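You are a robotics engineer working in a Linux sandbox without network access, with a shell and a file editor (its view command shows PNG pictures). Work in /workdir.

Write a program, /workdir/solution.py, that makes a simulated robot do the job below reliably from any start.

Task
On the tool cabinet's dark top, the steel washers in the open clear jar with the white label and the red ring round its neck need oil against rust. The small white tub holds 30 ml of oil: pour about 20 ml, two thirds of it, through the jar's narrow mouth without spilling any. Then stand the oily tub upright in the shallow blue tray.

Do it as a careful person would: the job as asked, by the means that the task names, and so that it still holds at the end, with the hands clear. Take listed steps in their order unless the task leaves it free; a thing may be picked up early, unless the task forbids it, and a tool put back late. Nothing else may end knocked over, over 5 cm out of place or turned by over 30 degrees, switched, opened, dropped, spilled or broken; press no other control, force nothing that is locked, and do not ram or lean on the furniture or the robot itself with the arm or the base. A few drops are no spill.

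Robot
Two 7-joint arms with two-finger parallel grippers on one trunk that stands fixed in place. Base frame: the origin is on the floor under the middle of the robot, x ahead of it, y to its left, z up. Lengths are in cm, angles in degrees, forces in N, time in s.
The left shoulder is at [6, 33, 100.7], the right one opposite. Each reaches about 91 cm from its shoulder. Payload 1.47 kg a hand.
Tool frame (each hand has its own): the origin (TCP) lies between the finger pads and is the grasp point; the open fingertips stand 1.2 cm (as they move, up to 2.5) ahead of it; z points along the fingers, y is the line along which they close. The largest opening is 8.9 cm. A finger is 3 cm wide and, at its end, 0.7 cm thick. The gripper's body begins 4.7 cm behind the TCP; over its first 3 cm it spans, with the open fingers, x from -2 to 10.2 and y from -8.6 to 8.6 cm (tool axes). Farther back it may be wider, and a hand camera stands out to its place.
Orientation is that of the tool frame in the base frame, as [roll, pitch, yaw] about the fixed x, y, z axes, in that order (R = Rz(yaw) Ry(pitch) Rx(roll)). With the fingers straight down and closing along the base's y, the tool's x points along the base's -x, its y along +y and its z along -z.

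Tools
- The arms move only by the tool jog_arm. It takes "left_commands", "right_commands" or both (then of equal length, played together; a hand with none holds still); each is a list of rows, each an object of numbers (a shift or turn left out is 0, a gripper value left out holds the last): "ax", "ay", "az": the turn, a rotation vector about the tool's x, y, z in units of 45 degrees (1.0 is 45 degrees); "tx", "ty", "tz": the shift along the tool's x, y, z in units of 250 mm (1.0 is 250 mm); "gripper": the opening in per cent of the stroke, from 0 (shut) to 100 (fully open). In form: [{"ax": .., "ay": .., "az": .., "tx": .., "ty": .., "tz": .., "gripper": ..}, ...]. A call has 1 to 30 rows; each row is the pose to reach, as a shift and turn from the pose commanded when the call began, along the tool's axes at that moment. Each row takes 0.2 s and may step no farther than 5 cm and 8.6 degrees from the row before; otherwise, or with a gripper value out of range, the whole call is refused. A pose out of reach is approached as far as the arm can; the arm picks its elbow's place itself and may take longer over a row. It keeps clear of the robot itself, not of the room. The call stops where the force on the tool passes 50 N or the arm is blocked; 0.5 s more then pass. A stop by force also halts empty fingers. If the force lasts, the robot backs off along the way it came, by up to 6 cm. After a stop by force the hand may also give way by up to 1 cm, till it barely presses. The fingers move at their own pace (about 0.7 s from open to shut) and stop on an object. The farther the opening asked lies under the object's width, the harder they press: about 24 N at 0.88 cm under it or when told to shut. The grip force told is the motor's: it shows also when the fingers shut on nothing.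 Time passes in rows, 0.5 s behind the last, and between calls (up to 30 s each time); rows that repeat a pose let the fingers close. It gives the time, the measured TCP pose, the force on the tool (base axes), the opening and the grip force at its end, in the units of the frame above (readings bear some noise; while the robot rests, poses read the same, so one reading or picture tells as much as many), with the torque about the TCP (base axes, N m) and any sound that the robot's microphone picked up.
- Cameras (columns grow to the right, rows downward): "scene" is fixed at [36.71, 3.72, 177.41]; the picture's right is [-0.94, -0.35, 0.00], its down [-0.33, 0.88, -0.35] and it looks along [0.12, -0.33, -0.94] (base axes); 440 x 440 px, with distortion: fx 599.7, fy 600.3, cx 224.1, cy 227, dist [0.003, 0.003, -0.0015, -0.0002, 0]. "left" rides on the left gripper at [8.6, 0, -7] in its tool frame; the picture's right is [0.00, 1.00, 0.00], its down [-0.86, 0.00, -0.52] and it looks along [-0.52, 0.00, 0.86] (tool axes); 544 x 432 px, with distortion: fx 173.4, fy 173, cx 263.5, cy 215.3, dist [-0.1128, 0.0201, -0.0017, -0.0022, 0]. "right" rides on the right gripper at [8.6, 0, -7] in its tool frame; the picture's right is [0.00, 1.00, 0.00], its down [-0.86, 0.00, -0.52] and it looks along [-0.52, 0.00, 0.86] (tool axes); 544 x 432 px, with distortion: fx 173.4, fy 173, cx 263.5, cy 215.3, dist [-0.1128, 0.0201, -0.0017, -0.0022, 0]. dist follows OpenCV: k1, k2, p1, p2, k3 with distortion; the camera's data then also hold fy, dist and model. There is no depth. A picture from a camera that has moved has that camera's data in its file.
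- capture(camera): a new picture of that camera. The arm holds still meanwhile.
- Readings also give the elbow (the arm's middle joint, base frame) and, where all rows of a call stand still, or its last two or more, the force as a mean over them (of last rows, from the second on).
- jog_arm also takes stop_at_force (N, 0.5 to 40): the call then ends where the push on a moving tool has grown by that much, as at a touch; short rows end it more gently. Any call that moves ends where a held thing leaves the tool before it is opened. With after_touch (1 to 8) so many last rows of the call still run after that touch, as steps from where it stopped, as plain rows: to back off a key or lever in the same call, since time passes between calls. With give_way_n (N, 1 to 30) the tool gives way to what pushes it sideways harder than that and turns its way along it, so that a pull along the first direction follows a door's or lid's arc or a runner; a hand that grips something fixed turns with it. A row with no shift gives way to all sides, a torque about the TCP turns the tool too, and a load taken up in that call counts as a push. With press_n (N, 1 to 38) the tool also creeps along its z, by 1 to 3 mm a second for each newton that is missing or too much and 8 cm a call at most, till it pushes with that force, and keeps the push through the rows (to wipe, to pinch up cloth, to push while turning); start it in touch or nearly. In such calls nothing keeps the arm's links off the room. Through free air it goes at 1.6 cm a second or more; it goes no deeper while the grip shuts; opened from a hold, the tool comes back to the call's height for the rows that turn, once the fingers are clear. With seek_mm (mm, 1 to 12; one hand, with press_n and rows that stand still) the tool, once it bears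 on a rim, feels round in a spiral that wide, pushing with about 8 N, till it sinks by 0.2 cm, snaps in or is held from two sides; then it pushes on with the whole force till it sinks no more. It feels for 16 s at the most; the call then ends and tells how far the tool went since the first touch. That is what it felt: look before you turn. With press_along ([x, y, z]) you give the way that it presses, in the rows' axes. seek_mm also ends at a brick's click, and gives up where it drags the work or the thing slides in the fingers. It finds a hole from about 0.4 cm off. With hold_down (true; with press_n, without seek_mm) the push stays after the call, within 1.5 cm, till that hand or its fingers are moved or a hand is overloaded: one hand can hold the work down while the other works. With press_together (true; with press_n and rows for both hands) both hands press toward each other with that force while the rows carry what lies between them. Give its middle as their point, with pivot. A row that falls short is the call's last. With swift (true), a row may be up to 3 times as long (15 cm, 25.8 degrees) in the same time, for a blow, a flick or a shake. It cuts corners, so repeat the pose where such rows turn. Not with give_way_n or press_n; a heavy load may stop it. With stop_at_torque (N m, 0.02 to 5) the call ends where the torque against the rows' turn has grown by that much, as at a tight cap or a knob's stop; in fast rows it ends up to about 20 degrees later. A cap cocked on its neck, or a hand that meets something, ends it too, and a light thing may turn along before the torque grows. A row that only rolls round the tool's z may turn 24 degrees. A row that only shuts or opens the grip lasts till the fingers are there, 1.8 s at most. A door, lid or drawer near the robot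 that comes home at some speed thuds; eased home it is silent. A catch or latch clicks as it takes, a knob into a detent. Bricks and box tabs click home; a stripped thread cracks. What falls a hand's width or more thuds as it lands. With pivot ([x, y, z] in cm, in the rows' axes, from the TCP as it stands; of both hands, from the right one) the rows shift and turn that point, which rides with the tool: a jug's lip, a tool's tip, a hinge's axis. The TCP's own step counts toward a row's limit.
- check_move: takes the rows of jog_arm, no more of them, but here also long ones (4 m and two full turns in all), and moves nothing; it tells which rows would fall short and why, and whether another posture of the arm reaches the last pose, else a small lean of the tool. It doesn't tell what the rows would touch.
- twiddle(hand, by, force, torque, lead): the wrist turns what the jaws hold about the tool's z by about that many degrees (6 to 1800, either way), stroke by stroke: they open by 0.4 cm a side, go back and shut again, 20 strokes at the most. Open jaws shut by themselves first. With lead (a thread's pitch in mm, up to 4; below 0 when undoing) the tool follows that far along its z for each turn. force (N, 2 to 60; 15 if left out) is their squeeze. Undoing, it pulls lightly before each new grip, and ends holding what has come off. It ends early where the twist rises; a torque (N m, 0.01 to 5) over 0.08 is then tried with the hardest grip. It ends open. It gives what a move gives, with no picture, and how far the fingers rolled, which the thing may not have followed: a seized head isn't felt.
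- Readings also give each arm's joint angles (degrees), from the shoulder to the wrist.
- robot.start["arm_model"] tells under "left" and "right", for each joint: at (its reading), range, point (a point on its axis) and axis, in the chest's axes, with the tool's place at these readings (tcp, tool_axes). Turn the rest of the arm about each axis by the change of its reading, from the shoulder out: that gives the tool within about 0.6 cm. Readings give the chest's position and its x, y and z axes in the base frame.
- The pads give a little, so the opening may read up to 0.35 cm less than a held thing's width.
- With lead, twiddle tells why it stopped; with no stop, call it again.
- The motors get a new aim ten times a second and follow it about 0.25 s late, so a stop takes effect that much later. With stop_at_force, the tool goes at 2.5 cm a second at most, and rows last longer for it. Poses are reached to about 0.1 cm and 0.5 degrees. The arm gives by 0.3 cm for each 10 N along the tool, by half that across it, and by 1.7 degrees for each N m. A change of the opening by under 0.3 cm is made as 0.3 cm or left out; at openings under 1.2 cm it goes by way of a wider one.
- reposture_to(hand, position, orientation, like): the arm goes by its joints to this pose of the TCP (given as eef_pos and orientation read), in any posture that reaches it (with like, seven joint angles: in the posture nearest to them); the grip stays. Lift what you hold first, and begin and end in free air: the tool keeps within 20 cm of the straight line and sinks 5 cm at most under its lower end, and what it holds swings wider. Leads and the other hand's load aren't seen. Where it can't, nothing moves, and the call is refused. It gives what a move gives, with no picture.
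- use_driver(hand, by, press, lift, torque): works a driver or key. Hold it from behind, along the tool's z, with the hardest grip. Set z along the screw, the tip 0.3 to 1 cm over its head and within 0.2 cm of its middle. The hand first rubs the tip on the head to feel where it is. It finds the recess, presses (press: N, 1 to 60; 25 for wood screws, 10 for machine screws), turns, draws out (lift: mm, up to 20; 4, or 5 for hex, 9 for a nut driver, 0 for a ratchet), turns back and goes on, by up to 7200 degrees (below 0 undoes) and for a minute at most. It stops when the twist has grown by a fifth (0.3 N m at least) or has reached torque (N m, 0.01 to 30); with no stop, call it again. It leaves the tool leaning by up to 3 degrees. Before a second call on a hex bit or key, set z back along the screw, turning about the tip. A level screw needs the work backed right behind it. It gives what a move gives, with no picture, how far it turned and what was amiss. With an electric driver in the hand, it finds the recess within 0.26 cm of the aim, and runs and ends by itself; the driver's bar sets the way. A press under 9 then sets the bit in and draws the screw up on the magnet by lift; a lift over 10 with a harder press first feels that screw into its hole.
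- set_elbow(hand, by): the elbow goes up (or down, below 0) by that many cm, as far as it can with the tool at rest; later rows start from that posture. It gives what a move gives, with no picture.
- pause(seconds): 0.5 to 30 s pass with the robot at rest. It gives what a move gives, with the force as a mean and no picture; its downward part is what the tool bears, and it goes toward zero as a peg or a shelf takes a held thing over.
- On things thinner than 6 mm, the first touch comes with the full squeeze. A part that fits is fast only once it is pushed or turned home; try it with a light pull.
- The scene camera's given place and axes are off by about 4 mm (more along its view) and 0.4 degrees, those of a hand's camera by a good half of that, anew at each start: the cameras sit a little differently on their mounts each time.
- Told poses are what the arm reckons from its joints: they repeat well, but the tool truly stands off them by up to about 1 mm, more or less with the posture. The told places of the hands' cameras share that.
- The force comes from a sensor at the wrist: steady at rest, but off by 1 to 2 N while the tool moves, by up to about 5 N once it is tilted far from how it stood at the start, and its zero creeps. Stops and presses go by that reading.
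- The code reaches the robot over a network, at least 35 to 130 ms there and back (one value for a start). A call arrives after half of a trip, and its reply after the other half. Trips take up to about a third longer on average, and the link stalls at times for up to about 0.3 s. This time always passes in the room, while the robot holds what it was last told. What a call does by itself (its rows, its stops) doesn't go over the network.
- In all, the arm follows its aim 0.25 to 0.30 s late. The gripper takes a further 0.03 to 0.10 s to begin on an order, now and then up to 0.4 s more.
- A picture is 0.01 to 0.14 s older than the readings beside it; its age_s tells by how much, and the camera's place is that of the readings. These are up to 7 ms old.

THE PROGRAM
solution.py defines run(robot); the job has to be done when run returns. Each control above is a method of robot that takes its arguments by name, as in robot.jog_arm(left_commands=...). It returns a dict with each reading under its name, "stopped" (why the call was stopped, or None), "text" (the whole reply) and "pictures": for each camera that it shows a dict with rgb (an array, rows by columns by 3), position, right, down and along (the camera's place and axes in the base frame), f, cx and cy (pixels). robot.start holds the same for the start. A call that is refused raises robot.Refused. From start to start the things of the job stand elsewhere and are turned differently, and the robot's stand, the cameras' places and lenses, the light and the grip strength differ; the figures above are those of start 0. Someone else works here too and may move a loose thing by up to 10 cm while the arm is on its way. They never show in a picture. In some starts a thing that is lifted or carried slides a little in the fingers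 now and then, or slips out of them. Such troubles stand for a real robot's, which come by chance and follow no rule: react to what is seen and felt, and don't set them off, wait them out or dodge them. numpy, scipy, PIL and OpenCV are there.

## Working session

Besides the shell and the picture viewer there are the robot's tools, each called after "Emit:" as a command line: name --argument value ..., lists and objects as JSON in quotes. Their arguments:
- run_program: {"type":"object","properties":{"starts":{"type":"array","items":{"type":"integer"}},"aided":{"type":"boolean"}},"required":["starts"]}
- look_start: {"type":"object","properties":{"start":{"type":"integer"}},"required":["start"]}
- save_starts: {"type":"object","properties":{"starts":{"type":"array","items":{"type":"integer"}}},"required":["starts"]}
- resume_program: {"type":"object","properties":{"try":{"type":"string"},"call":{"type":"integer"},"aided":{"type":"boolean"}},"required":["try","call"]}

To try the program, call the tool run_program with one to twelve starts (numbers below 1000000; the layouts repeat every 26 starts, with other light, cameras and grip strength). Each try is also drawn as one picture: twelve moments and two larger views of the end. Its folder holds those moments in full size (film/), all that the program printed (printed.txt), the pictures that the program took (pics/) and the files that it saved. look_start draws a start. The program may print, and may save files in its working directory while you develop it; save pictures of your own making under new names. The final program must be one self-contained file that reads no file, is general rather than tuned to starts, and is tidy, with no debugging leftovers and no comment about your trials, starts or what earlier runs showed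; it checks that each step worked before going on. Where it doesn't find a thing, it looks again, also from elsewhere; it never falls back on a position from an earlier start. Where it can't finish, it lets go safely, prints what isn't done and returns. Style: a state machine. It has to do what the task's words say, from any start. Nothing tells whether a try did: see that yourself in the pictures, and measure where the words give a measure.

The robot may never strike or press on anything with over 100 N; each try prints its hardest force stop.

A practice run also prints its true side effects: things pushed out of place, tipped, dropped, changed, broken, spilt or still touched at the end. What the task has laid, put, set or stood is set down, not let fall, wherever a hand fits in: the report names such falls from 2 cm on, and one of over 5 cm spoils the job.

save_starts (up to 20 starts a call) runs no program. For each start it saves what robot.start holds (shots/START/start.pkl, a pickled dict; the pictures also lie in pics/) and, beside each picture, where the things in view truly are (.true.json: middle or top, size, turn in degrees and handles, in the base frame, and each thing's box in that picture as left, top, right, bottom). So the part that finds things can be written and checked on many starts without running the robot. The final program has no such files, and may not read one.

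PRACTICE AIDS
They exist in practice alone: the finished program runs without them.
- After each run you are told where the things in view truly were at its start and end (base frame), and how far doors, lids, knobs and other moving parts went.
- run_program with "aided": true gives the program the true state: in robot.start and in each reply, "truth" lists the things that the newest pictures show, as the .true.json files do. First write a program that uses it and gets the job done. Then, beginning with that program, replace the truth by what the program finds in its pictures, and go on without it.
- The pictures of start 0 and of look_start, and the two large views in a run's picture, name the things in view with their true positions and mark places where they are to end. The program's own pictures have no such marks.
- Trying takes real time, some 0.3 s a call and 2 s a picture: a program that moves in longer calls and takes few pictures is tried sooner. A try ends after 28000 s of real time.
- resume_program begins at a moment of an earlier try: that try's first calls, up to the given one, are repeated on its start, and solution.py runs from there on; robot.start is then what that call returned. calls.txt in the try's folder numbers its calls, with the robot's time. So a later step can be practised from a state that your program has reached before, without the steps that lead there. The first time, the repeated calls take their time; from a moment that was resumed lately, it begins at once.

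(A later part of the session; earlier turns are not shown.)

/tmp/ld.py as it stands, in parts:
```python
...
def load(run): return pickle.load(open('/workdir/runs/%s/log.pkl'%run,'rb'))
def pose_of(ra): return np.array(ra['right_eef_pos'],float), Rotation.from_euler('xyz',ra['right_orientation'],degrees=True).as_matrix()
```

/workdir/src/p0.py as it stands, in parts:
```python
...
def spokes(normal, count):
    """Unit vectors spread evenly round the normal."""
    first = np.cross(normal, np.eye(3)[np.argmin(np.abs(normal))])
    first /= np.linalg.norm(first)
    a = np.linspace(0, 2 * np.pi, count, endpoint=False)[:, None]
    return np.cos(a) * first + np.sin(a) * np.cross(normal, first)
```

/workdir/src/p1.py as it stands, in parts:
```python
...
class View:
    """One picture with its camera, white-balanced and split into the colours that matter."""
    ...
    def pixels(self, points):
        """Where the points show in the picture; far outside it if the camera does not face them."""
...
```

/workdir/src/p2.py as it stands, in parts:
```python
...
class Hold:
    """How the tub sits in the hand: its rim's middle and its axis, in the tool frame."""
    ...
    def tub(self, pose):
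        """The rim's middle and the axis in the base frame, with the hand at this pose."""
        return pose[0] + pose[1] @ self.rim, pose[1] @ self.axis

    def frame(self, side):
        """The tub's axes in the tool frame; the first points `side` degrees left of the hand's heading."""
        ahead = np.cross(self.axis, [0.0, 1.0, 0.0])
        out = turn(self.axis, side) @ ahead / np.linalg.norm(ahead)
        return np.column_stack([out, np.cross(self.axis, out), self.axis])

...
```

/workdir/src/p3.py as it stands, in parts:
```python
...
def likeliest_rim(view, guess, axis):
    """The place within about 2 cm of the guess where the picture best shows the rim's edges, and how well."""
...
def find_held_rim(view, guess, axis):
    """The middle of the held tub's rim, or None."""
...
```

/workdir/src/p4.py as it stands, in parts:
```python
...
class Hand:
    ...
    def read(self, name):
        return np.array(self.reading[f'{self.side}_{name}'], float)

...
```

```bash
cd /workdir; cat src/p2.py src/p3.py src/dev_tail.py; cat /tmp/ld.py /tmp/s1.py /tmp/s2.py; ls runs | tail -30
```

```text
# ---------------------------------------------------------------- planning

GRIP_LEAN = 45.0                # the hand's lean while the tub is upright; the camera then looks into the tub
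GRIP_HEIGHT = 3.8               # of the TCP over the tub's foot
CARRY_HEIGHT = JAR_HEIGHT + 2.7  # of the tub's foot over the top
AIM_TILT, FULL_TILT = 33.0, 70.0
MAST = np.array([-9.0, 0.0])    # the robot's own post, behind the shoulders


def between(start, end, shares):
    """Poses on the straight way from one pose (place, axes) to another."""
    shares = np.asarray(shares)[:, None]
    swing = Rotation.from_matrix(start[1].T @ end[1]).as_rotvec()
    return list(zip(start[0] + shares * (end[0] - start[0]),
                    start[1] @ Rotation.from_rotvec(shares * swing).as_matrix()))


def raised(pose, height):
    return pose[0] + height * UP, pose[1]


class Hold:
    """How the tub sits in the hand: its rim's middle and its axis, in the tool frame."""

    def __init__(self, rim=None, axis=None):
        self.axis = tool_axes(0, GRIP_LEAN).T @ UP if axis is None else axis
        self.rim = self.axis * (TUB_HEIGHT - GRIP_HEIGHT) if rim is None else rim

    def tub(self, pose):
        """The rim's middle and the axis in the base frame, with the hand at this pose."""
        return pose[0] + pose[1] @ self.rim, pose[1] @ self.axis

    def frame(self, side):
        """The tub's axes in the tool frame; the first points `side` degrees left of the hand's heading."""
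        ahead = np.cross(self.axis, [0.0, 1.0, 0.0])
        out = turn(self.axis, side) @ ahead / np.linalg.norm(ahead)
        return np.column_stack([out, np.cross(self.axis, out), self.axis])

    def upright(self, foot, heading):
        """The hand's pose that has the tub standing upright on this point."""
        axes = turn(UP, heading) @ self.frame(0).T
        return foot + TUB_HEIGHT * UP - axes @ self.rim, axes

    def tilted(self, lip, azimuth, side, tilt):
        """The hand's pose that has the tub tilted toward the azimuth, its lowest rim point at `lip`."""
        frame = self.frame(side)
        axes = turn(UP, azimuth) @ turn([0, 1, 0], tilt) @ frame.T
        return lip - axes @ (self.rim + TUB_RADIUS * frame[:, 0]), axes


class Pour:
    """One way of bringing the tub's lip over the jar's mouth."""

    SHORT = 0.2                 # the lip stays this far short of the mouth's middle, as the oil runs on a little

    def __init__(self, azimuth, side, heading):
        self.azimuth, self.side, self.heading = azimuth, side, heading

    def standby(self, hold, jar):
        return hold.upright(jar - level(self.azimuth) * (TUB_RADIUS + 5.0) + CARRY_HEIGHT * UP, self.heading)

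    def pose(self, hold, jar, tilt):
        """The lip is as low as the tub's wall allows over the near edge of the mouth."""
        height = max(2.4, 0.8 + 2.2 / np.tan(np.radians(tilt)))
        lip = jar + (JAR_HEIGHT + height) * UP - self.SHORT * level(self.azimuth)
        return hold.tilted(lip, self.azimuth, self.side, tilt)


def hand_spheres(gap):
    """Spheres (x, y, z, radius) in the tool frame that enclose the hand at this opening."""
    half, ahead = gap / 2, 0.65 * (8.9 - gap)
    finger = [(x, half + y, ahead + z, r) for x in (-1.0, 1.0) for y, z, r in
              ((0.4, 0.8, 0.55), (0.5, -0.8, 0.65), (1.0, -2.4, 0.85), (1.9, -3.7, 0.95), (2.7, -4.9, 1.0))]
    finger += [(x, half + 2.8, ahead - 6.5, 1.3) for x in (-0.7, 0.7)]
    side = finger + [(0, 3.2, -6.9, 2.3), (0, 1.8, -9.5, 3.9)]
    middle = [(0, 0, -6.9, 2.3), (8.6, 0, -8.0, 2.9), (0, 0, -14, 4.3), (0, 0, -20, 4.3), (0, 0, -26, 4.3)]
    return np.array(side + [(x, -y, z, r) for x, y, z, r in side] + middle)


class Planner:
    """Tries many ways through on a model of the right arm and rates them by reach and clearance."""

    def __init__(self, start):
        model, chest = start['arm_model']['right'], np.array(start['chest position'])
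        self.rest, self.limits = np.array(model['at']), np.array(model['range'])
        self.points = np.array(model['point']) + chest
        self.hinges = np.array(model['axis']) / np.linalg.norm(model['axis'], axis=1, keepdims=True)
        self.tcp = np.array(model['tcp']) + chest
        self.axes = Rotation.from_matrix(np.array(model['tool_axes']).T).as_matrix()

    def bearing(self, place):
        """The azimuth of a place as seen from the shoulder."""
        return azimuth_of(place[:2] - self.points[0, :2])

    def forward(self, joints):
        spin, shift = np.tile(np.eye(3), (len(joints), 1, 1)), np.zeros((len(joints), 3))
        points, hinges = [], []
        for k, (point, hinge) in enumerate(zip(self.points, self.hinges)):
            points.append(spin @ point + shift)
            hinges.append(spin @ hinge)
            spin = spin @ turn(hinge, joints[:, k:k + 1] - self.rest[k])
            shift = points[-1] - spin @ point
        return spin @ self.tcp + shift, spin @ self.axes, np.stack(points, 1), np.stack(hinges, 1)

    def track(self, joints, place, axes):
        """The least change of the joints that reaches the poses, as the arm itself would choose it."""
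        for _ in range(3):
            tcp, now, points, hinges = self.forward(joints)
            swing = Rotation.from_matrix(axes @ now.transpose(0, 2, 1)).as_rotvec()
            error = np.hstack([place - tcp, 20 * swing])[..., None]
            jacobian = np.concatenate([np.cross(hinges, tcp[:, None] - points), 20 * hinges], 2)
            square = jacobian.transpose(0, 2, 1) @ jacobian + 0.3 * np.eye(6)
            joints = joints + np.clip(np.degrees(jacobian @ np.linalg.solve(square, error))[..., 0], -15, 15)
        return joints

    def margins(self, joints, place, spheres, room, jar):
        """For each way, by how much it keeps each kind of trouble away at this moment."""
        tcp, axes, points, hinges = self.forward(joints)
        centres, radii = tcp[:, None] + spheres[:, :3] @ axes.transpose(0, 2, 1), spheres[:, 3]
        arm = np.stack([points[:, 3] - 8.5 * hinges[:, 3], points[:, 3], points[:, 5] - 17 * hinges[:, 4],
                        points[:, 5] - 5.5 * hinges[:, 5], points[:, 5]], 1)
        wall = np.minimum((arm[..., 1] - [5.3, 5.5, 4.8, 4.5, 4.5]).min(1), (centres[..., 1] - radii).min(1))
        beside = np.linalg.norm(centres[..., :2] - jar[:2], axis=2) - JAR_RADIUS
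        above = centres[..., 2] - TOP - JAR_HEIGHT
        to_jar = np.where((beside > 0) & (above > 0), np.hypot(beside, above), np.maximum(beside, above))
        return dict(wall=wall - room.wall,
                    clutter=(room.clearance(centres) - radii).min(1),
                    jar=(to_jar - radii).min(1),
                    mast=np.linalg.norm(points[:, 2:4, :2] - MAST, axis=2).min(1) - 9.0,
                    elbow=joints[:, 3] - 23.0,
                    limits=np.minimum(joints - self.limits[:, 0], self.limits[:, 1] - joints).min(1),
                    reach=1.0 - np.linalg.norm(tcp - place, axis=1))

    def choose(self, joints, ways, extra, spheres, room, jar):
        """The index of the best way (each a list of poses) and whether it is safe."""
        wanted = dict(wall=(3.5, 3.0), clutter=(4.0, 1.0), jar=(2.0, 3.0), mast=(4.0, 2.0), elbow=(32.0, 4.0),
                      limits=(15.0, 3.0), reach=(0.8, 10.0))
        shares = np.linspace(0, 1, 11)[1:]
        poses = [[pose for a, b in zip(way, way[1:]) for pose in between(a, b, shares)] for way in ways]
        joints = np.broadcast_to(np.asarray(joints, float), (len(ways), 7))
        least, travel = {}, np.zeros(len(ways))
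        for moment in zip(*poses):
            place, axes = map(np.array, zip(*moment))
            before, joints = joints, self.track(joints, place, axes)
            travel += np.linalg.norm(joints - before, axis=1)
            for kind, margin in self.margins(joints, place, spheres, room, jar).items():
                least[kind] = np.minimum(least.get(kind, np.inf), margin)
        cost = travel / 400 + np.asarray(extra)
        for kind, (margin, weight) in wanted.items():
            cost += weight * np.clip(1 - least[kind] / margin, 0, 3) ** 2
        safe = np.all([least[kind] > 0 for kind in wanted], axis=0)
        best = int(np.argmin(cost + 100 * ~safe))
        return best, bool(safe[best])


# ---------------------------------------------------------------- the held tub

# The rim shows as rings of light and shade. For each of their edges on the far and on the near side: its radius, and
# whether the picture gets lighter (1), darker (-1) or either (0) outward across it.
FAR_EDGES, NEAR_EDGES = ((3.13, 1), (3.38, -1)), ((2.87, -1), (3.135, 1), (3.5, 0))
RIM_QUORUM = 55                     # of about 100 points on these edges, so many must fit
BOWL = 3.1, 2.42, 4.6               # the tub's inside: its radius at the top and at the floor, and its depth
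GAUGE_GAIN, GAUGE_MARGIN = 1.04, 1.9  # the oil's thin margin shows no colour


def rim_probes(view, axis):
    """For points along the rim's edges, clear of the fingers: the way outward, the radius and the sense."""
    rows = np.array([(*out, *edge) for out in spokes(axis, 72) if abs(out @ view.axes[:, 1]) > 0.4
                     for edge in (NEAR_EDGES if out @ view.axes[:, 1] > 0 else FAR_EDGES)])
    return rows[:, :3], rows[:, 3], rows[:, 4]


def likeliest_rim(view, guess, axis):
    """The place within about 2 cm of the guess where the picture best shows the rim's edges, and how well."""
    step, reach, half = 0.06, 25, 100
    plane, offsets = spokes(axis, 4)[:2], np.arange(-half, half + 1)
    patch = guess + step * np.stack(np.meshgrid(offsets, offsets, indexing='ij'), -1) @ plane
    change = np.stack(np.gradient(ndimage.gaussian_filter(np.log(view.sample(view.grey, patch) + 10), 1.0), step), -1)
    change /= np.linalg.norm(change, axis=2, keepdims=True) + 0.4
    change[ndimage.binary_dilation(ndimage.gaussian_filter(view.sample(view.olive, patch), 1.5) > 0.18, iterations=3)] = 0
    outs, radii, senses = rim_probes(view, axis)
    scales, size = np.arange(0.78, 1.2, 0.012), 2 * reach + 1
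    score = np.zeros((len(scales), size, size))
    for out, radius, sense in zip(outs @ plane.T, radii, senses):
        match = (sense * (change @ out) if sense else 0.7 * np.abs(change @ out)) / len(outs)
        for k, (i, j) in enumerate(np.round(half - reach + np.outer(scales, out) * radius / step).astype(int)):
            score[k] += match[i:i + size, j:j + size]
    window = slice(half - reach, half + reach + 1)
    places = view.place + (patch[window, window] - view.place) / scales[:, None, None, None]
    best = np.unravel_index(np.argmax(score - 0.04 * np.linalg.norm(places - guess, axis=3)), score.shape)
    return places[best], score[best]


def rim_edges(view, rim, axis):
    """Points whose lines of sight meet the two outer edges of the rim, each with the radius of its edge."""
    outs, radii, senses = rim_probes(view, axis)
    steps = np.linspace(-0.15, 0.15, 31)
    points = rim + outs[:, None] * (radii[:, None] + steps)[..., None]
    rise = slope_along(np.log(view.sample(view.grey, points) + 10), steps, 0.04)
    match = np.where(senses[:, None] == 0, np.abs(rise), senses[:, None] * rise)
    best = match.argmax(1)
    good = (match.max(1) > 0.4) & (best > 0) & (best < len(steps) - 1) & (radii > 3)
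    return points[good, best[good]], radii[good]


def off_rim(view, edges, rim, axis):
    points, radii = edges
    return np.linalg.norm(view.onto_plane(points, rim, axis) - rim, axis=1) - radii


def oil_edge(view, rim, axis):
    """Points whose lines of sight meet the edge of the oil; None if no oil shows."""
    out, radii = spokes(axis, 60), np.arange(0.0, 2.9, 0.03)
    opening = rim + out[:, None] * radii[:, None]
    olive = view.sample(view.olive, opening)
    wall, oil = np.median(olive[:, -5:]), np.percentile(olive, 85)
    if oil - wall < 0.08:
        return None
    middle = np.average(opening.reshape(-1, 3), axis=0, weights=((olive > (wall + oil) / 2) * radii).ravel())
    radii = np.arange(0.3, 3.1, 0.02)
    rays = middle + out[:, None] * radii[:, None]
    inside = np.linalg.norm(rays - rim, axis=2) < 3.0
    rough = np.cumsum((view.sample(view.olive, rays) - wall - 0.35 * (oil - wall)) * inside, 1).argmax(1)
    colour = ndimage.gaussian_filter1d(view.sample((view.olive - wall) * (view.grey + 10), rays), 0.5, 0, mode='wrap')
    fall = -slope_along(colour, radii, 0.07) * inside * (np.abs(radii - radii[rough, None]) < 0.3)
    return middle + out * radii[fall.argmax(1), None]


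def off_bowl(view, shore, rim, axis, surface):
    """How far each point of the oil's edge is from the tub's inside, with the oil's surface at this height."""
    offset = view.onto_plane(shore, surface * UP, UP) - rim
    depth = -offset @ axis
    off_wall = np.linalg.norm(offset + depth[:, None] * axis, axis=1) - bowl_radius(depth)
    return np.maximum(off_wall, (depth - BOWL[2]) / max(0.2, np.hypot(*axis[:2])))


def bowl_radius(depth):
    return BOWL[0] + (BOWL[1] - BOWL[0]) * depth / BOWL[2]


def oil_volume(rim, axis, surface):
    depth = np.linspace(0, BOWL[2], 121)[1::2]
    radius = bowl_radius(depth)
    chord = np.clip((rim[2] - depth * axis[2] - surface) / (np.hypot(*axis[:2]) + 1e-6) / radius, -1, 1)
    areas = radius ** 2 * (np.arccos(chord) - chord * np.sqrt(1 - chord ** 2))
    return GAUGE_GAIN * BOWL[2] * areas.mean() + GAUGE_MARGIN


def find_held_rim(view, guess, axis):
    """The middle of the held tub's rim, or None."""
    rim, score = likeliest_rim(view, guess, axis)
    if score < 0.42:
        return None
    for loss in ('soft_l1', 'cauchy'):
        edges = rim_edges(view, rim, axis)
        rim = optimize.least_squares(lambda c: off_rim(view, edges, c, axis), rim, loss=loss, f_scale=0.04).x
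    return rim if np.sum(np.abs(off_rim(view, edges, rim, axis)) < 0.07) >= RIM_QUORUM else None


def gauge(view, rim, axis):
    """Fit the tilted tub to its rim and to the level oil's edge: its rim, axis and oil volume, or None."""
    shore = oil_edge(view, rim, axis)
    if shore is None:
        return None

    def unpack(x):
        leaning = axis + x[3:5] @ spokes(axis, 4)[:2]
        return x[:3], leaning / np.linalg.norm(leaning), x[5]

    def misfit(x, edges):
        return np.r_[off_rim(view, edges, *unpack(x)[:2]), off_bowl(view, shore, *unpack(x))]

    surface = min(rim[2] - np.arange(1.0, 5.5, 0.1), key=lambda z: np.abs(off_bowl(view, shore, rim, axis, z)).sum())
    x = np.r_[rim, 0.0, 0.0, surface]
    for loss in ('soft_l1', 'soft_l1', 'cauchy'):
        edges = rim_edges(view, *unpack(x)[:2])
        x = optimize.least_squares(misfit, x, args=(edges,), loss=loss, f_scale=0.04).x
    rim_errors, shore_errors = np.split(np.abs(misfit(x, edges)), [-len(shore)])
    if np.sum(rim_errors < 0.07) < RIM_QUORUM or np.mean(shore_errors < 0.12) < 0.55:
        return None
    return *unpack(x)[:2], oil_volume(*unpack(x))


def tray_in_place(view, tray, pose, hold):
    """Whether the blue that shows round the held tub and the hand agrees with the tray's known place."""
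    points = FINE.at(TOP + TRAY_HEIGHT - 0.5)
    offset = np.abs((points - tray[:3]) @ turn(UP, tray[3]))[..., :2] - np.array(TRAY_SIZE) / 2
    outside = offset.max(2)
    points, outside = points[outside < 10], outside[outside < 10]
    rim, axis = hold.tub(pose)
    in_sight = np.linalg.norm(view.onto_plane(points, rim, axis) - rim, axis=1) > TUB_RADIUS + 0.3
    rays = (points - view.place) / np.linalg.norm(points - view.place, axis=1, keepdims=True)
    for *centre, radius in hand_spheres(2 * TUB_RADIUS):
        toward = pose[0] + pose[1] @ centre - view.place
        if np.linalg.norm(toward) > radius + 2:
            in_sight &= (np.linalg.norm(np.cross(rays, toward), axis=1) > radius + 0.4) | (rays @ toward < 0)
    blue = view.sample(view.blue, points) > 0.2
    cell = FINE.step ** 2
    stray = np.sum(blue & (outside > 1.5) & (view.sample(view.blue, points) > 0.3)) * cell
    bare = np.sum(~blue & in_sight & (outside < -1.0)) * cell
    return stray < 4 and bare < 8


# ---- dev
import pickle
np.set_printoptions(precision=2, suppress=True, linewidth=200)
class Dev(Job):
    def __init__(self, robot):
        super().__init__(robot); self.log = []; self.tag = ''; self.trace = []
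    def view(self, camera):
        import inspect
        r = self.robot.capture(camera=camera)
        names = [f.function for f in inspect.stack()[1:5] if f.function not in ('look', 'note', 'run', '<module>')]
        self.log.append(dict(cam=camera, pic=r['pictures'][camera], truth=r.get('truth'), ra={k: v for k, v in self.hand.reading.items() if k not in ('pictures', 'arm_model', 'truth')}, tag=self.tag or names[0],
                             hold=self.hold and (self.hold.rim, self.hold.axis), way=self.way and vars(self.way), tub=self.tub, jar=self.jar, tray=self.tray, fill=self.fill, left=self.left))
        if not self.trace or self.trace[-1] != names[0]: self.trace.append(names[0])
        return View(r['pictures'][camera])
    def check_pour(self):
        out = super().check_pour()
        self.trace.append('[%.1f deg: %.1f>%.1f]' % (self.reached, self.fill, self.left))
        return out
    def run(self):
        try: super().run()
        finally:
            pickle.dump(self.log, open('log.pkl', 'wb')); print(' '.join(self.trace))
def run(robot):
    Dev(robot).run()
import pickle,sys,numpy as np
sys.path.insert(0,'/workdir'); sys.path.insert(0,'/workdir/dev')
np.set_printoptions(precision=2,suppress=True,linewidth=200)
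src=''.join(open('/workdir/src/p%d.py'%i).read() for i in range(5))
exec(src)
def load(run): return pickle.load(open('/workdir/runs/%s/log.pkl'%run,'rb'))
def pose_of(ra): return np.array(ra['right_eef_pos'],float), Rotation.from_euler('xyz',ra['right_orientation'],degrees=True).as_matrix()
exec(open('/tmp/ld.py').read())
import glob,os
for r in sorted(glob.glob('/workdir/runs/%s_*'%sys.argv[1])):
    r=os.path.basename(r); print(r); last=None
    for e in load(r):
        if e['cam']=='right' and e['hold'] and e['truth']:
            t=[x for x in e['truth'] if x['name']=='tub']
            if not t: continue
            p=pose_of(e['ra']); rim,ax=Hold().tub(p); F=p[1]@Hold().frame(0)
            d=F.T@(np.array(t[0]['centre'])-(rim-2.25*ax)); tl=np.degrees(np.arccos(min(1,ax[2])))
            est=Hold().frame(0).T@(e['hold'][0]-Hold().rim); ea=np.degrees(Hold().frame(0).T@e['hold'][1])[:2]
            if last is None or np.linalg.norm(d-last)>.2 or e['tag']=='check_pour': print('   %-10s'%e['tag'],d,'tilt %d nominal %.1f gap %.2f'%(t[0]['tilt'],tl,e['ra']['right_finger_gap']),'prior',est,ea); last=d
exec(open('/tmp/ld.py').read())
for r in sys.argv[1:]:
    print(r)
    for e in load(r):
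        if e['cam']=='right' and e['truth'] and e['tag']!='survey':
            T={x['name']:x for x in e['truth']}
            if 'tub' not in T: continue
            t=T['tub']; p=pose_of(e['ra']); rim,ax=Hold().tub(p); F=p[1]@Hold().frame(0)
            d=F.T@(np.array(t['centre'])-(rim-2.25*ax)); v=View(e['pic']); j=find_jar(v)
            print('  %-10s t %.0f'%(e['tag'],e['ra']['time_s']),np.array(t['centre']),'rel',d,'tilt',t['tilt'],'gap',e['ra']['right_finger_gap'],'tub',e['tub'][:2],'jar',e['jar'][:2],None if j is None else j[:2],str(e['ra']['stopped'])[:40])
023_start17
023_start20
023_start23
023_start4
023_start5
023_start9
024_start50
024_start51
024_start52
024_start54
024_start55
024_start58
024_start59
024_start60
024_start62
024_start63
024_start64
024_start65
025_start63
025_start66
025_start67
025_start68
025_start69
025_start70
025_start71
025_start72
025_start73
025_start74
025_start75
025_start79
```

```bash
cd /workdir; python /tmp/s2.py 025_start63 025_start67; cat runs/025_start63/calls.txt | head -80 | cut -c1-220
```

```text
025_start63
  reach      t 20 [ 61.1 -41.2  87.2] rel [  0.6   -0.55 -12.01] tilt 0 gap 8.4 tub [ 61.   -40.53] jar [ 52.56 -13.83] None None
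  grasp      t 25 [ 61.1 -41.2  87.2] rel [-0.05 -0.35 -4.03] tilt 0 gap 8.4 tub [ 61.33 -40.92] jar [ 52.98 -13.73] None None
  grasp      t 28 [ 61.1 -41.2  87.2] rel [ 0.02 -0.29 -0.03] tilt 0 gap 8.4 tub [ 61.29 -40.97] jar [ 52.98 -13.73] None None
  lift       t 33 [ 62.4 -41.2  87.2] rel [ 0.95  0.6  -6.97] tilt 0 gap 5.6 tub [ 61.28 -40.99] jar [ 52.98 -13.73] None None
  recover    t 36 [ 62.4 -41.2  87.2] rel [  0.96   0.64 -12.03] tilt 0 gap 8.09 tub [ 61.28 -40.99] jar [ 52.98 -13.73] None None
  reach      t 39 [ 62.4 -41.2  87.2] rel [  0.    -0.35 -12.03] tilt 0 gap 8.4 tub [ 62.6  -40.94] jar [ 52.98 -13.73] None None
  grasp      t 44 [ 62.4 -41.2  87.2] rel [ 0.01 -0.33 -4.11] tilt 0 gap 8.4 tub [ 62.59 -40.93] jar [ 52.98 -13.73] None None
  grasp      t 47 [ 62.4 -41.2  87.2] rel [-0.01 -0.23 -0.06] tilt 0 gap 8.4 tub [ 62.55 -40.96] jar [ 52.98 -13.73] None None
  lift       t 52 [ 67.8 -38.8  87.2] rel [  2.66   5.02 -10.21] tilt 0 gap 5.6 tub [ 62.57 -41.  ] jar [ 52.98 -13.73] None None
  recover    t 54 [ 67.8 -38.8  87.2] rel [  2.72   5.01 -12.05] tilt 0 gap 8.09 tub [ 62.57 -41.  ] jar [ 52.98 -13.73] None None
  reach      t 57 [ 67.8 -38.8  87.2] rel [ -0.04  -0.32 -12.08] tilt 0 gap 8.4 tub [ 67.92 -38.6 ] jar [ 52.98 -13.73] None None
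  grasp      t 62 [ 67.8 -38.8  87.2] rel [ 0.05 -0.32 -3.96] tilt 0 gap 8.4 tub [ 68.07 -38.51] jar [ 52.98 -13.73] None None
  grasp      t 65 [ 67.8 -38.8  87.2] rel [-0.11 -0.37 -0.1 ] tilt 0 gap 8.4 tub [ 68.02 -38.55] jar [ 52.98 -13.73] None None
  lift       t 71 [ 68.1 -38.5  99.1] rel [-0.05  0.06 -0.09] tilt 0 gap 6.89 tub [ 68.   -38.56] jar [ 52.98 -13.73] None None
  search     t 71 [ 68.1 -38.5  99.1] rel [-0.05  0.06 -0.09] tilt 0 gap 6.89 tub [ 68.   -38.56] jar [ 52.98 -13.73] None None
  carry      t 79 [47.  -7.8 99.6] rel [-0.09  0.06 -0.21] tilt 2 gap 6.64 tub [ 68.   -38.56] jar [ 52.99 -13.73] [ 52.49 -13.65] None
  aim        t 89 [ 49.3 -10.6  99. ] rel [-0.18  0.04 -0.16] tilt 31 gap 6.64 tub [ 68.   -38.56] jar [ 52.49 -13.65] [ 52.71 -13.79] None
  aim        t 92 [ 49.6 -11.   99. ] rel [-0.18 -0.04 -0.1 ] tilt 32 gap 6.64 tub [ 68.   -38.56] jar [ 52.71 -13.79] [ 52.69 -13.8 ] None
  check_pour t 110 [ 49.4 -11.1  99. ] rel [-0.13 -0.22 -0.02] tilt 31 gap 6.61 tub [ 68.   -38.56] jar [ 52.69 -13.8 ] [ 52.69 -13.83] None
  search     t 116 [46.9 -7.9 99.8] rel [-0.13 -0.17 -0.04] tilt 6 gap 6.61 tub [ 68.   -38.56] jar [ 52.69 -13.8 ] [ 52.47 -13.63] None
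  set_down   t 122 [ 68.9 -17.3 100.3] rel [-0.41 -0.32  0.43] tilt 13 gap 6.47 tub [ 68.   -38.56] jar [ 52.47 -13.63] None None
  set_down   t 126 [ 69.6 -17.4  92.1] rel [-0.44 -0.33  0.39] tilt 13 gap 6.47 tub [ 68.   -38.56] jar [ 52.47 -13.63] None None
  verify     t 138 [ 69.6 -17.7  87.6] rel [ -0.08  -0.72 -11.65] tilt 0 gap 8.09 tub [ 68.   -38.56] jar [ 52.47 -13.63] None None
025_start67
  reach      t 18 [ 55.8 -21.9  87.2] rel [  0.01  -0.29 -12.08] tilt 0 gap 8.4 tub [ 55.79 -21.56] jar [59.63 11.54] [59.5  11.47] None
  grasp      t 23 [ 55.8 -21.9  87.2] rel [ 0.11 -0.33 -4.  ] tilt 0 gap 8.4 tub [ 55.67 -21.6 ] jar [59.5  11.47] None None
  grasp      t 26 [ 55.8 -21.9  87.2] rel [  0.13  -0.37 -12.06] tilt 0 gap 8.4 tub [ 55.68 -21.65] jar [60.36  9.92] [59.51 11.47] None
  reach      t 28 [ 55.8 -21.9  87.2] rel [  0.05  -0.23 -12.07] tilt 0 gap 8.4 tub [ 55.68 -21.59] jar [59.51 11.47] [59.5  11.49] None
  grasp      t 33 [ 55.8 -21.9  87.2] rel [ 0.05 -0.31 -4.03] tilt 0 gap 8.4 tub [ 55.66 -21.64] jar [59.5  11.49] None None
  grasp      t 36 [ 55.8 -21.9  87.2] rel [ -0.06  -0.45 -12.09] tilt 0 gap 8.4 tub [ 55.65 -21.68] jar [60.36  9.91] [59.5  11.48] None
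  reach      t 38 [ 55.8 -21.9  87.2] rel [  0.21  -0.31 -12.07] tilt 0 gap 8.4 tub [ 55.67 -21.62] jar [59.5  11.48] [59.5  11.48] None
  grasp      t 43 [ 55.8 -21.9  87.2] rel [-0.05 -0.19 -3.99] tilt 0 gap 8.4 tub [ 55.67 -21.62] jar [59.5  11.48] None None
  grasp      t 46 [ 55.8 -21.9  87.2] rel [ -0.05  -0.25 -12.12] tilt 0 gap 8.4 tub [ 55.67 -21.63] jar [60.36  9.92] [59.5 11.5] None
  reach      t 48 [ 55.8 -21.9  87.2] rel [  0.02  -0.36 -12.07] tilt 0 gap 8.4 tub [ 55.69 -21.6 ] jar [59.5 11.5] [59.5  11.47] None
  grasp      t 53 [ 55.8 -21.9  87.2] rel [ 0.1  -0.22 -4.02] tilt 0 gap 8.4 tub [ 55.67 -21.61] jar [59.5  11.47] None None
  grasp      t 56 [ 55.8 -21.9  87.2] rel [  0.2   -0.23 -12.06] tilt 0 gap 8.4 tub [ 55.66 -21.66] jar [60.36  9.92] [59.5  11.44] None
  reach      t 59 [ 55.8 -21.9  87.2] rel [  0.13  -0.22 -12.02] tilt 0 gap 8.4 tub [ 55.69 -21.62] jar [59.5  11.44] None None
  reach      t 62 [ 55.8 -21.9  87.2] rel [  0.09  -0.37 -12.14] tilt 0 gap 8.4 tub [ 55.8  -21.57] jar [60.36  9.91] None None
  grasp      t 66 [ 55.8 -21.9  87.2] rel [ 0.04 -0.3  -3.99] tilt 0 gap 8.4 tub [ 55.8  -21.57] jar [60.36  9.91] None None
  grasp      t 69 [ 55.8 -21.9  87.2] rel [-0.01 -0.27 -0.04] tilt 0 gap 8.4 tub [ 55.78 -21.62] jar [60.36  9.91] None None
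  lift       t 75 [ 55.9 -21.6  99.2] rel [ 0.06  0.01 -0.03] tilt 0 gap 6.88 tub [ 55.76 -21.61] jar [60.36  9.91] None None
  search     t 75 [ 55.9 -21.6  99.2] rel [ 0.06  0.01 -0.03] tilt 0 gap 6.88 tub [ 55.76 -21.61] jar [60.36  9.91] None None
  carry      t 84 [67.9  5.3 99. ] rel [ 0.05 -0.    0.  ] tilt 0 gap 6.88 tub [ 55.76 -21.61] jar [60.36  9.91] [59.21 11.03] None
  recover    t 103 [ 56.  -21.9  87.2] rel [  0.09   0.01 -12.07] tilt 0 gap 8.04 tub [ 55.76 -21.61] jar [59.21 11.03] None None
  reach      t 106 [ 56.  -21.9  87.2] rel [  0.08  -0.28 -12.09] tilt 0 gap 8.36 tub [ 56.07 -21.53] jar [60.36  9.91] None None
  grasp      t 110 [ 56.  -21.9  87.2] rel [ 0.08 -0.34 -4.01] tilt 0 gap 8.36 tub [ 56.07 -21.56] jar [60.36  9.91] None None
  grasp      t 113 [ 56.  -21.9  87.2] rel [ 0.11 -0.37 -0.04] tilt 0 gap 8.36 tub [ 56.06 -21.57] jar [60.36  9.91] None None
  lift       t 119 [ 56.2 -21.6  99.2] rel [ 0.17 -0.01 -0.06] tilt 0 gap 6.84 tub [ 56.05 -21.57] jar [60.36  9.91] None None
  search     t 119 [ 56.2 -21.6  99.2] rel [ 0.17 -0.01 -0.06] tilt 0 gap 6.84 tub [ 56.05 -21.57] jar [60.36  9.91] None None
  carry      t 127 [67.9  5.1 98.9] rel [ 0.16 -0.07 -0.04] tilt 1 gap 6.84 tub [ 56.05 -21.57] jar [60.36  9.91] [59.22 11.16] None
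  search     t 128 [67.9  5.1 99.3] rel [ 0.16 -0.04 -0.04] tilt 1 gap 6.84 tub [ 56.05 -21.57] jar [59.22 11.16] [59.24 11.16] None
  carry      t 133 [66.8  6.8 99. ] rel [ 0.09  0.01 -0.01] tilt 0 gap 6.84 tub [ 56.05 -21.57] jar [59.24 11.16] [59.23 11.02] None
  aim        t 141 [63.3  8.9 98.3] rel [ 0.17  0.01 -0.03] tilt 33 gap 6.84 tub [ 56.05 -21.57] jar [59.23 11.02] [59.35 10.76] None
  check_pour t 158 [63.5  8.8 98.5] rel [ 0.11 -0.06 -0.03] tilt 33 gap 6.84 tub [ 56.05 -21.57] jar [59.35 10.76] [59.33 10.75] None
  search     t 163 [67.   6.5 99.1] rel [ 0.17  0.02 -0.04] tilt 2 gap 6.84 tub [ 56.05 -21.57] jar [59.35 10.76] [59.24 11.02] None
  set_down   t 169 [79.  -7.2 99.1] rel [ 0.19 -0.03 -0.08] tilt 2 gap 6.84 tub [ 56.05 -21.57] jar [59.24 11.02] None None
  set_down   t 174 [78.9 -7.2 90.9] rel [ 0.14 -0.02 -0.02] tilt 2 gap 6.84 tub [ 56.05 -21.57] jar [59.24 11.02] None None
  verify     t 183 [78.9 -7.1 87.6] rel [  0.01   0.21 -11.71] tilt 0 gap 8.08 tub [ 56.05 -21.57] jar [59.24 11.02] None None
1 3.0 s jog_arm
2 6.3 s reposture_to
3 6.4 s capture
4 8.0 s jog_arm
5 8.0 s capture
6 10.2 s jog_arm
7 10.3 s capture
8 13.2 s jog_arm
9 13.3 s capture
10 15.3 s jog_arm
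11 16.4 s reposture_to
12 17.5 s jog_arm
13 20.1 s jog_arm
14 20.2 s capture
15 20.4 s capture
16 24.8 s jog_arm
17 24.9 s capture
18 25.1 s capture
19 27.8 s jog_arm
20 27.9 s capture
21 29.4 s jog_arm
22 31.3 s jog_arm
23 32.9 s pause
24 32.9 s capture
25 34.0 s jog_arm
26 35.9 s jog_arm
27 35.9 s capture
28 36.1 s capture
29 37.9 s jog_arm
30 38.9 s jog_arm
31 39.0 s capture
32 39.1 s capture
33 43.6 s jog_arm
34 43.7 s capture
35 43.8 s capture
36 46.6 s jog_arm
37 46.7 s capture
38 48.2 s jog_arm
39 50.6 s jog_arm
40 52.1 s pause
41 52.2 s capture
42 53.3 s jog_arm
43 54.4 s jog_arm
44 54.4 s capture
45 54.6 s capture
46 55.8 s jog_arm
47 57.0 s jog_arm
48 57.1 s capture
49 57.3 s capture
50 61.9 s jog_arm
51 61.9 s capture
52 62.1 s capture
53 64.8 s jog_arm
54 65.0 s capture
55 66.6 s jog_arm
56 69.6 s jog_arm
57 71.2 s pause
58 71.2 s capture
59 71.5 s capture
60 71.7 s capture
61 77.3 s jog_arm
62 78.8 s pause
63 78.9 s capture
64 85.8 s jog_arm
65 86.8 s jog_arm
66 88.9 s pause
67 89.0 s capture
68 90.3 s jog_arm
69 92.4 s pause
70 92.5 s capture
71 99.5 s jog_arm
72 100.3 s jog_arm
73 103.9 s pause
74 107.2 s jog_arm
75 108.3 s jog_arm
76 110.4 s pause
77 110.4 s capture
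78 116.5 s jog_arm
79 116.6 s capture
80 116.7 s capture
```

```bash
cd /workdir; python /tmp/s1.py 025; python /tmp/s1.py 024
```

```text
025_start63
   lift       [ 0.95  0.6  -6.97] tilt 0 nominal 0.4 gap 5.60 prior [0. 0. 0.] [0. 0.]
   lift       [  2.66   5.02 -10.21] tilt 0 nominal 0.1 gap 5.60 prior [0. 0. 0.] [0. 0.]
   lift       [-0.05  0.06 -0.09] tilt 0 nominal 0.2 gap 6.89 prior [0. 0. 0.] [0. 0.]
   check_pour [-0.13 -0.22 -0.02] tilt 31 nominal 34.0 gap 6.61 prior [-0.04  0.34 -0.58] [-0.88  0.74]
   set_down   [-0.41 -0.32  0.43] tilt 13 nominal 1.2 gap 6.47 prior [-0.04  0.2  -0.61] [-0.88  0.74]
025_start66
   lift       [ 0.09  0.   -0.05] tilt 0 nominal 0.1 gap 6.88 prior [0. 0. 0.] [0. 0.]
   check_pour [ 0.2  -0.01 -0.04] tilt 32 nominal 32.1 gap 6.88 prior [0.14 0.02 0.07] [0.93 0.55]
025_start67
   lift       [ 0.06  0.01 -0.03] tilt 0 nominal 0.1 gap 6.88 prior [0. 0. 0.] [0. 0.]
   check_pour [ 0.11 -0.06 -0.03] tilt 33 nominal 32.3 gap 6.84 prior [0.17 0.34 0.1 ] [ 1.46 -0.8 ]
025_start68
   lift       [ 0.04 -0.11  0.03] tilt 0 nominal 0.4 gap 6.96 prior [0. 0. 0.] [0. 0.]
   carry      [-0.19 -0.13  0.07] tilt 3 nominal 0.1 gap 6.88 prior [0.19 0.03 0.64] [0. 0.]
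   check_pour [-0.21 -0.05 -0.04] tilt 30 nominal 33.0 gap 6.88 prior [-0.02 -0.13  0.57] [-0.01  0.02]
   set_down   [-0.29 -0.26  0.13] tilt 7 nominal 0.1 gap 6.59 prior [-0.12 -0.1   0.44] [-0.01  0.02]
025_start69
   lift       [ 0.07 -0.02 -0.11] tilt 0 nominal 0.1 gap 6.73 prior [0. 0. 0.] [0. 0.]
   check_pour [ 0.07  0.01 -0.06] tilt 32 nominal 32.1 gap 6.67 prior [ 0.14 -0.01 -0.09] [ 0.73 -0.01]
025_start70
   lift       [-0.12  0.05 -0.09] tilt 0 nominal 0.3 gap 6.77 prior [0. 0. 0.] [0. 0.]
   check_pour [-0.15 -0.01 -0.11] tilt 33 nominal 33.3 gap 6.72 prior [ 0.1  -0.06  0.35] [0.04 0.02]
025_start71
   lift       [-0.12  0.02 -0.05] tilt 0 nominal 0.4 gap 6.91 prior [0. 0. 0.] [0. 0.]
   check_pour [-0.05  0.01 -0.09] tilt 33 nominal 33.3 gap 6.91 prior [ 0.15  0.01 -0.07] [-0.05  0.07]
025_start72
   lift       [0.1  0.13 0.01] tilt 0 nominal 0.3 gap 6.80 prior [0. 0. 0.] [0. 0.]
   check_pour [-0.03  0.09 -0.01] tilt 34 nominal 33.3 gap 6.80 prior [0.15 0.03 0.39] [-0.04  0.05]
   set_down   [0.17 0.03 0.09] tilt 0 nominal 0.2 gap 6.72 prior [ 0.14 -0.03  0.39] [-0.04  0.05]
025_start73
   lift       [-0.11  0.   -0.06] tilt 0 nominal 0.0 gap 6.89 prior [0. 0. 0.] [0. 0.]
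   check_pour [-0.07 -0.04 -0.01] tilt 32 nominal 32.2 gap 6.89 prior [ 0.1   0.1  -0.25] [ 1.05 -0.06]
025_start74
   lift       [ 0.05  0.1  -0.12] tilt 0 nominal 0.2 gap 6.96 prior [0. 0. 0.] [0. 0.]
   check_pour [ 0.01  0.13 -0.08] tilt 33 nominal 33.3 gap 6.96 prior [ 0.17  0.12 -0.09] [-0.05  1.53]
025_start75
   lift       [-0.14  0.03 -0.02] tilt 0 nominal 0.3 gap 6.75 prior [0. 0. 0.] [0. 0.]
   check_pour [-0.08  0.04 -0.03] tilt 33 nominal 33.0 gap 6.68 prior [ 0.23 -0.15 -0.53] [-0.04 -0.  ]
   search     [-0.26  0.32  0.13] tilt 9 nominal 0.2 gap 6.61 prior [ 0.23 -0.16 -0.48] [-0.04 -0.  ]
025_start79
   lift       [ 0.25  0.06 -0.14] tilt 1 nominal 0.4 gap 6.79 prior [0. 0. 0.] [0. 0.]
   check_pour [ 0.18  0.32 -0.04] tilt 31 nominal 35.8 gap 6.55 prior [ 0.03  0.26 -0.08] [-2.77 -0.28]
024_start50
   lift       [ 0.1   0.01 -0.06] tilt 0 nominal 0.1 gap 6.87 prior [0. 0. 0.] [0. 0.]
   check_pour [ 0.15  0.02 -0.07] tilt 32 nominal 31.9 gap 6.87 prior [0.06 0.02 0.32] [ 1.04 -0.19]
024_start51
   lift       [ 0.18 -0.   -0.12] tilt 0 nominal 0.2 gap 6.93 prior [0. 0. 0.] [0. 0.]
   check_pour [ 0.08  0.01 -0.14] tilt 32 nominal 31.7 gap 6.93 prior [0.28 0.26 0.06] [ 1.47 -0.15]
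024_start52
   lift       [-0.2   0.02 -0.05] tilt 0 nominal 0.0 gap 6.64 prior [0. 0. 0.] [0. 0.]
   check_pour [-0.13  0.02 -0.01] tilt 32 nominal 32.5 gap 6.64 prior [-0.01  0.12 -0.4 ] [ 0.48 -0.31]
024_start54
   lift       [ 0.01  0.   -0.01] tilt 0 nominal 0.4 gap 6.65 prior [0. 0. 0.] [0. 0.]
   check_pour [-0.02 -0.05 -0.05] tilt 32 nominal 31.8 gap 6.65 prior [ 0.08  0.3  -0.01] [ 1.11 -0.59]
024_start55
   lift       [-0.21  0.03 -0.06] tilt 0 nominal 0.2 gap 6.76 prior [0. 0. 0.] [0. 0.]
   check_pour [-0.24  0.    0.01] tilt 33 nominal 32.8 gap 6.76 prior [ 0.    0.01 -0.12] [ 0.38 -0.07]
024_start58
   lift       [-0.29  0.07 -0.08] tilt 0 nominal 0.0 gap 6.97 prior [0. 0. 0.] [0. 0.]
   aim        [-0.45  0.33 -0.32] tilt 30 nominal 32.9 gap 6.73 prior [-0.15  0.33 -0.46] [0. 0.]
   check_pour [-0.45  0.33 -0.32] tilt 31 nominal 37.4 gap 6.60 prior [-0.21  0.38 -0.59] [-3.55 -7.21]
   check_pour [-0.45  0.35 -0.27] tilt 31 nominal 37.4 gap 6.60 prior [-0.17  0.38 -0.6 ] [-3.55 -7.21]
024_start59
   lift       [-0.09  0.11 -0.68] tilt 1 nominal 0.2 gap 6.92 prior [0. 0. 0.] [0. 0.]
   check_pour [ 0.01  0.14 -0.59] tilt 32 nominal 32.5 gap 6.92 prior [ 0.1   0.02 -0.37] [ 0.38 -0.24]
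   set_down   [-0.18  0.23 -0.64] tilt 4 nominal 0.5 gap 6.80 prior [ 0.12  0.05 -0.4 ] [ 0.38 -0.24]
024_start60
   lift       [ 0.1   0.02 -0.06] tilt 0 nominal 0.1 gap 6.96 prior [0. 0. 0.] [0. 0.]
   carry      [-0.12  0.02 -0.17] tilt 3 nominal 0.3 gap 6.88 prior [0.19 0.22 0.11] [0. 0.]
   check_pour [-0.18  0.04 -0.21] tilt 31 nominal 34.6 gap 6.85 prior [-0.09  0.29 -0.01] [-1.22 -1.84]
024_start62
   lift       [-0.15  0.03 -0.09] tilt 0 nominal 0.0 gap 6.84 prior [0. 0. 0.] [0. 0.]
   check_pour [-0.19  0.01 -0.11] tilt 33 nominal 32.9 gap 6.84 prior [ 0.11  0.09 -0.14] [-0.  0.]
024_start63
024_start64
   lift       [-0.2  -0.02 -0.02] tilt 0 nominal 0.4 gap 6.69 prior [0. 0. 0.] [0. 0.]
   check_pour [-0.14 -0.04  0.04] tilt 32 nominal 32.8 gap 6.69 prior [ 0.32 -0.19  0.03] [ 0.49 -0.13]
024_start65
   lift       [ 0.11 -0.07 -0.02] tilt 0 nominal 0.2 gap 6.80 prior [0. 0. 0.] [0. 0.]
   check_pour [ 0.22  0.04 -0.09] tilt 33 nominal 32.9 gap 6.80 prior [ 0.13 -0.05  0.41] [0.01 0.01]
   set_down   [ 0.23 -0.16 -0.06] tilt 0 nominal 0.4 gap 6.80 prior [ 0.12 -0.04  0.41] [0.01 0.01]
```

```bash
cd /workdir; python --version; cat > /tmp/q1.py <<'E'
exec(open('/tmp/ld.py').read())
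from PIL import Image
L=[e for e in load('025_start67') if e['tag']=='carry']
ims=[]
for e in L:
    v=View(e['pic']); p=pose_of(e['ra']); h=Hold(*e['hold']); g,ax=h.tub(p)
    rim,score=likeliest_rim(v,g,ax); r=find_held_rim(v,g,ax)
    F=p[1]@Hold().frame(0)
    print(e['ra']['time_s'],'prior',Hold().frame(0).T@(h.rim-Hold().rim),'likeliest',F.T@(rim-Hold().tub(p)[0]),score,None if r is None else F.T@(r-Hold().tub(p)[0]))
    im=cv2.resize(e['pic']['rgb'][130:360,150:380],None,fx=3,fy=3,interpolation=cv2.INTER_CUBIC)
    for q in (v.pixels((rim if r is None else r)+spokes(ax,36)*3.5)-[150,130]+.5)*3: cv2.circle(im,(int(q[0]),int(q[1])),1,(255,0,0),-1)
    ims.append(im)
Image.fromarray(np.hstack(ims[:2])).save('/tmp/q1.png')
E
python /tmp/q1.py
```

```text
Python 3.13.15
83.8 prior [0.14 0.27 0.15] likeliest [-0.27  0.19  1.11] 0.5905743122229881 [-0.24  0.2   1.11]
127.1 prior [0.25 0.3  0.16] likeliest [0.15 0.23 0.12] 0.6903854383146314 [0.15 0.2  0.17]
133.1 prior [0.15 0.2  0.17] likeliest [0.1  0.24 0.37] 0.5155065960284425 [0.12 0.23 0.24]
```

View /tmp/q1.png

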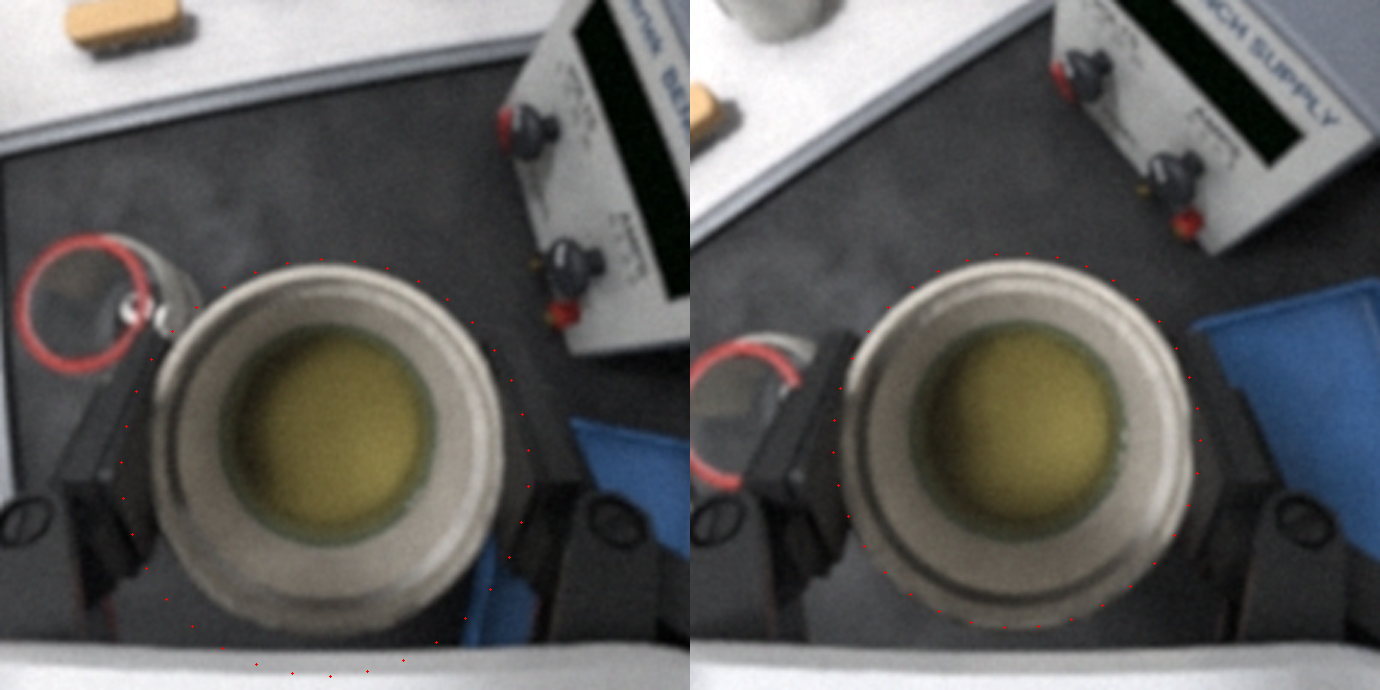

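```bash
cd /workdir; cat > /tmp/q2.py <<'E'
exec(open('/tmp/ld.py').read())
import glob,os
from multiprocessing import Pool
def one(r):
    out=[]
    for i,e in enumerate(load(r)):
        if e['cam']=='right' and e['hold'] and e['truth'] and e['tag'] not in('search','recover') and 5.9<e['ra']['right_finger_gap']<7.5:
            t=[x for x in e['truth'] if x['name']=='tub']
            if not t: continue
            v=View(e['pic']); p=pose_of(e['ra']); h=Hold(*e['hold']); g,ax=h.tub(p); F=p[1]@Hold().frame(0)
            rim=find_held_rim(v,g,ax); true=np.array(t[0]['centre'])+2.25*ax
            out.append((i,e['tag'],None if rim is None else F.T@(rim-true),F.T@(true-Hold().tub(p)[0])))
    return r,out
runs=sorted(os.path.basename(r) for n in sys.argv[1:] for r in glob.glob('/workdir/runs/%s_*'%n) if os.path.exists(r+'/log.pkl'))
with Pool(2) as P: res=P.map(one,runs)
n=miss=0; dev=[]
for r,out in res:
    E=np.array([o[2] for o in out if o[2] is not None])
    if not len(E): continue
    med=np.median(E,0)
    for i,tag,e,true in out:
        n+=1
        if e is None: miss+=1; print(r,i,tag,'MISS',true); continue
        dev.append(e-med)
        if np.abs(e-med).max()>0.35 or np.abs(e).max()>0.75: print(r,i,tag,'err',e,'med',med,'true',true)
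print(n,miss,np.std(dev,0))
print('medians std',np.std([np.median([o[2] for o in out if o[2] is not None],0) for r,out in res if any(o[2] is not None for o in out)],0))
E
time python /tmp/q2.py 020 021 022 023 024 025
```

```text
022_start17 35 set_down err [-0.19 -0.41 -0.6 ] med [ 0.   -0.25 -0.1 ] true [-0.09 -0.21  0.28]
022_start17 36 set_down err [-0.2  -0.48 -0.6 ] med [ 0.   -0.25 -0.1 ] true [-0.07 -0.17  0.29]
022_start9 35 deliver err [ 0.09  0.13 -1.09] med [ 0.15 -0.04 -0.39] true [-0.46  0.22 -1.49]
022_start9 38 set_down err [-0.45 -0.06 -1.79] med [ 0.15 -0.04 -0.39] true [-0.77  0.26 -1.22]
022_start9 39 set_down err [-0.51 -0.04 -1.74] med [ 0.15 -0.04 -0.39] true [-0.74  0.3  -1.29]
023_start17 12 carry err [-0.12 -0.11  0.92] med [-0.03 -0.33  0.05] true [ 0.02 -0.28 -0.18]
023_start17 14 aim err [-0.08 -0.36 -0.32] med [-0.03 -0.33  0.05] true [ 0.11 -0.4  -0.13]
025_start63 34 set_down err [-0.23  0.3  -1.12] med [ 0.15  0.3  -0.5 ] true [-0.44 -0.29  0.43]
025_start63 35 set_down err [-0.19  0.32 -1.11] med [ 0.15  0.3  -0.5 ] true [-0.47 -0.3   0.39]
025_start67 38 carry err [-0.28  0.2   1.11] med [-0.01  0.29  0.2 ] true [ 0.05 -0.    0.  ]
439 0 [0.08 0.07 0.15]
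medians std [0.14 0.17 0.26]
real	0m34.949s
user	1m4.859s
sys	0m1.901s
```

```bash
cd /workdir; python - <<'E'
s=open('src/p3.py').read()
old="""    best = np.unravel_index(np.argmax(score - 0.04 * np.linalg.norm(places - guess, axis=3)), score.shape)
"""
new="""    doubt = 0.04 * np.linalg.norm(places - guess, axis=3) + 0.25 * np.clip((places - guess) @ axis - 0.5, 0, None)
    best = np.unravel_index(np.argmax(score - doubt), score.shape)
"""
assert old in s
s=s.replace(old,new).replace('''"""The place within about 2 cm of the guess where the picture best shows the rim's edges, and how well."""''','''"""The place near the guess where the picture best shows the rim's edges, and how well; it hardly slides up."""''')
open('src/p3.py','w').write(s)
E
python /tmp/q2.py 020 021 022 023 024 025
```

```text
022_start17 35 set_down err [-0.19 -0.41 -0.6 ] med [ 0.   -0.25 -0.1 ] true [-0.09 -0.21  0.28]
022_start17 36 set_down err [-0.2  -0.48 -0.6 ] med [ 0.   -0.25 -0.1 ] true [-0.07 -0.17  0.29]
022_start23 30 aim MISS [-0.4   0.01 -1.27]
022_start9 35 deliver err [ 0.09  0.13 -1.09] med [ 0.15 -0.04 -0.39] true [-0.46  0.22 -1.49]
022_start9 38 set_down err [-0.45 -0.06 -1.79] med [ 0.15 -0.04 -0.39] true [-0.77  0.26 -1.22]
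022_start9 39 set_down err [-0.51 -0.04 -1.74] med [ 0.15 -0.04 -0.39] true [-0.74  0.3  -1.29]
023_start17 14 aim err [-0.08 -0.36 -0.32] med [ 0.03 -0.33  0.05] true [ 0.11 -0.4  -0.13]
025_start63 34 set_down err [-0.23  0.3  -1.12] med [ 0.15  0.3  -0.5 ] true [-0.44 -0.29  0.43]
025_start63 35 set_down err [-0.19  0.32 -1.11] med [ 0.15  0.3  -0.5 ] true [-0.47 -0.3   0.39]
439 1 [0.08 0.07 0.14]
medians std [0.14 0.17 0.26]
```

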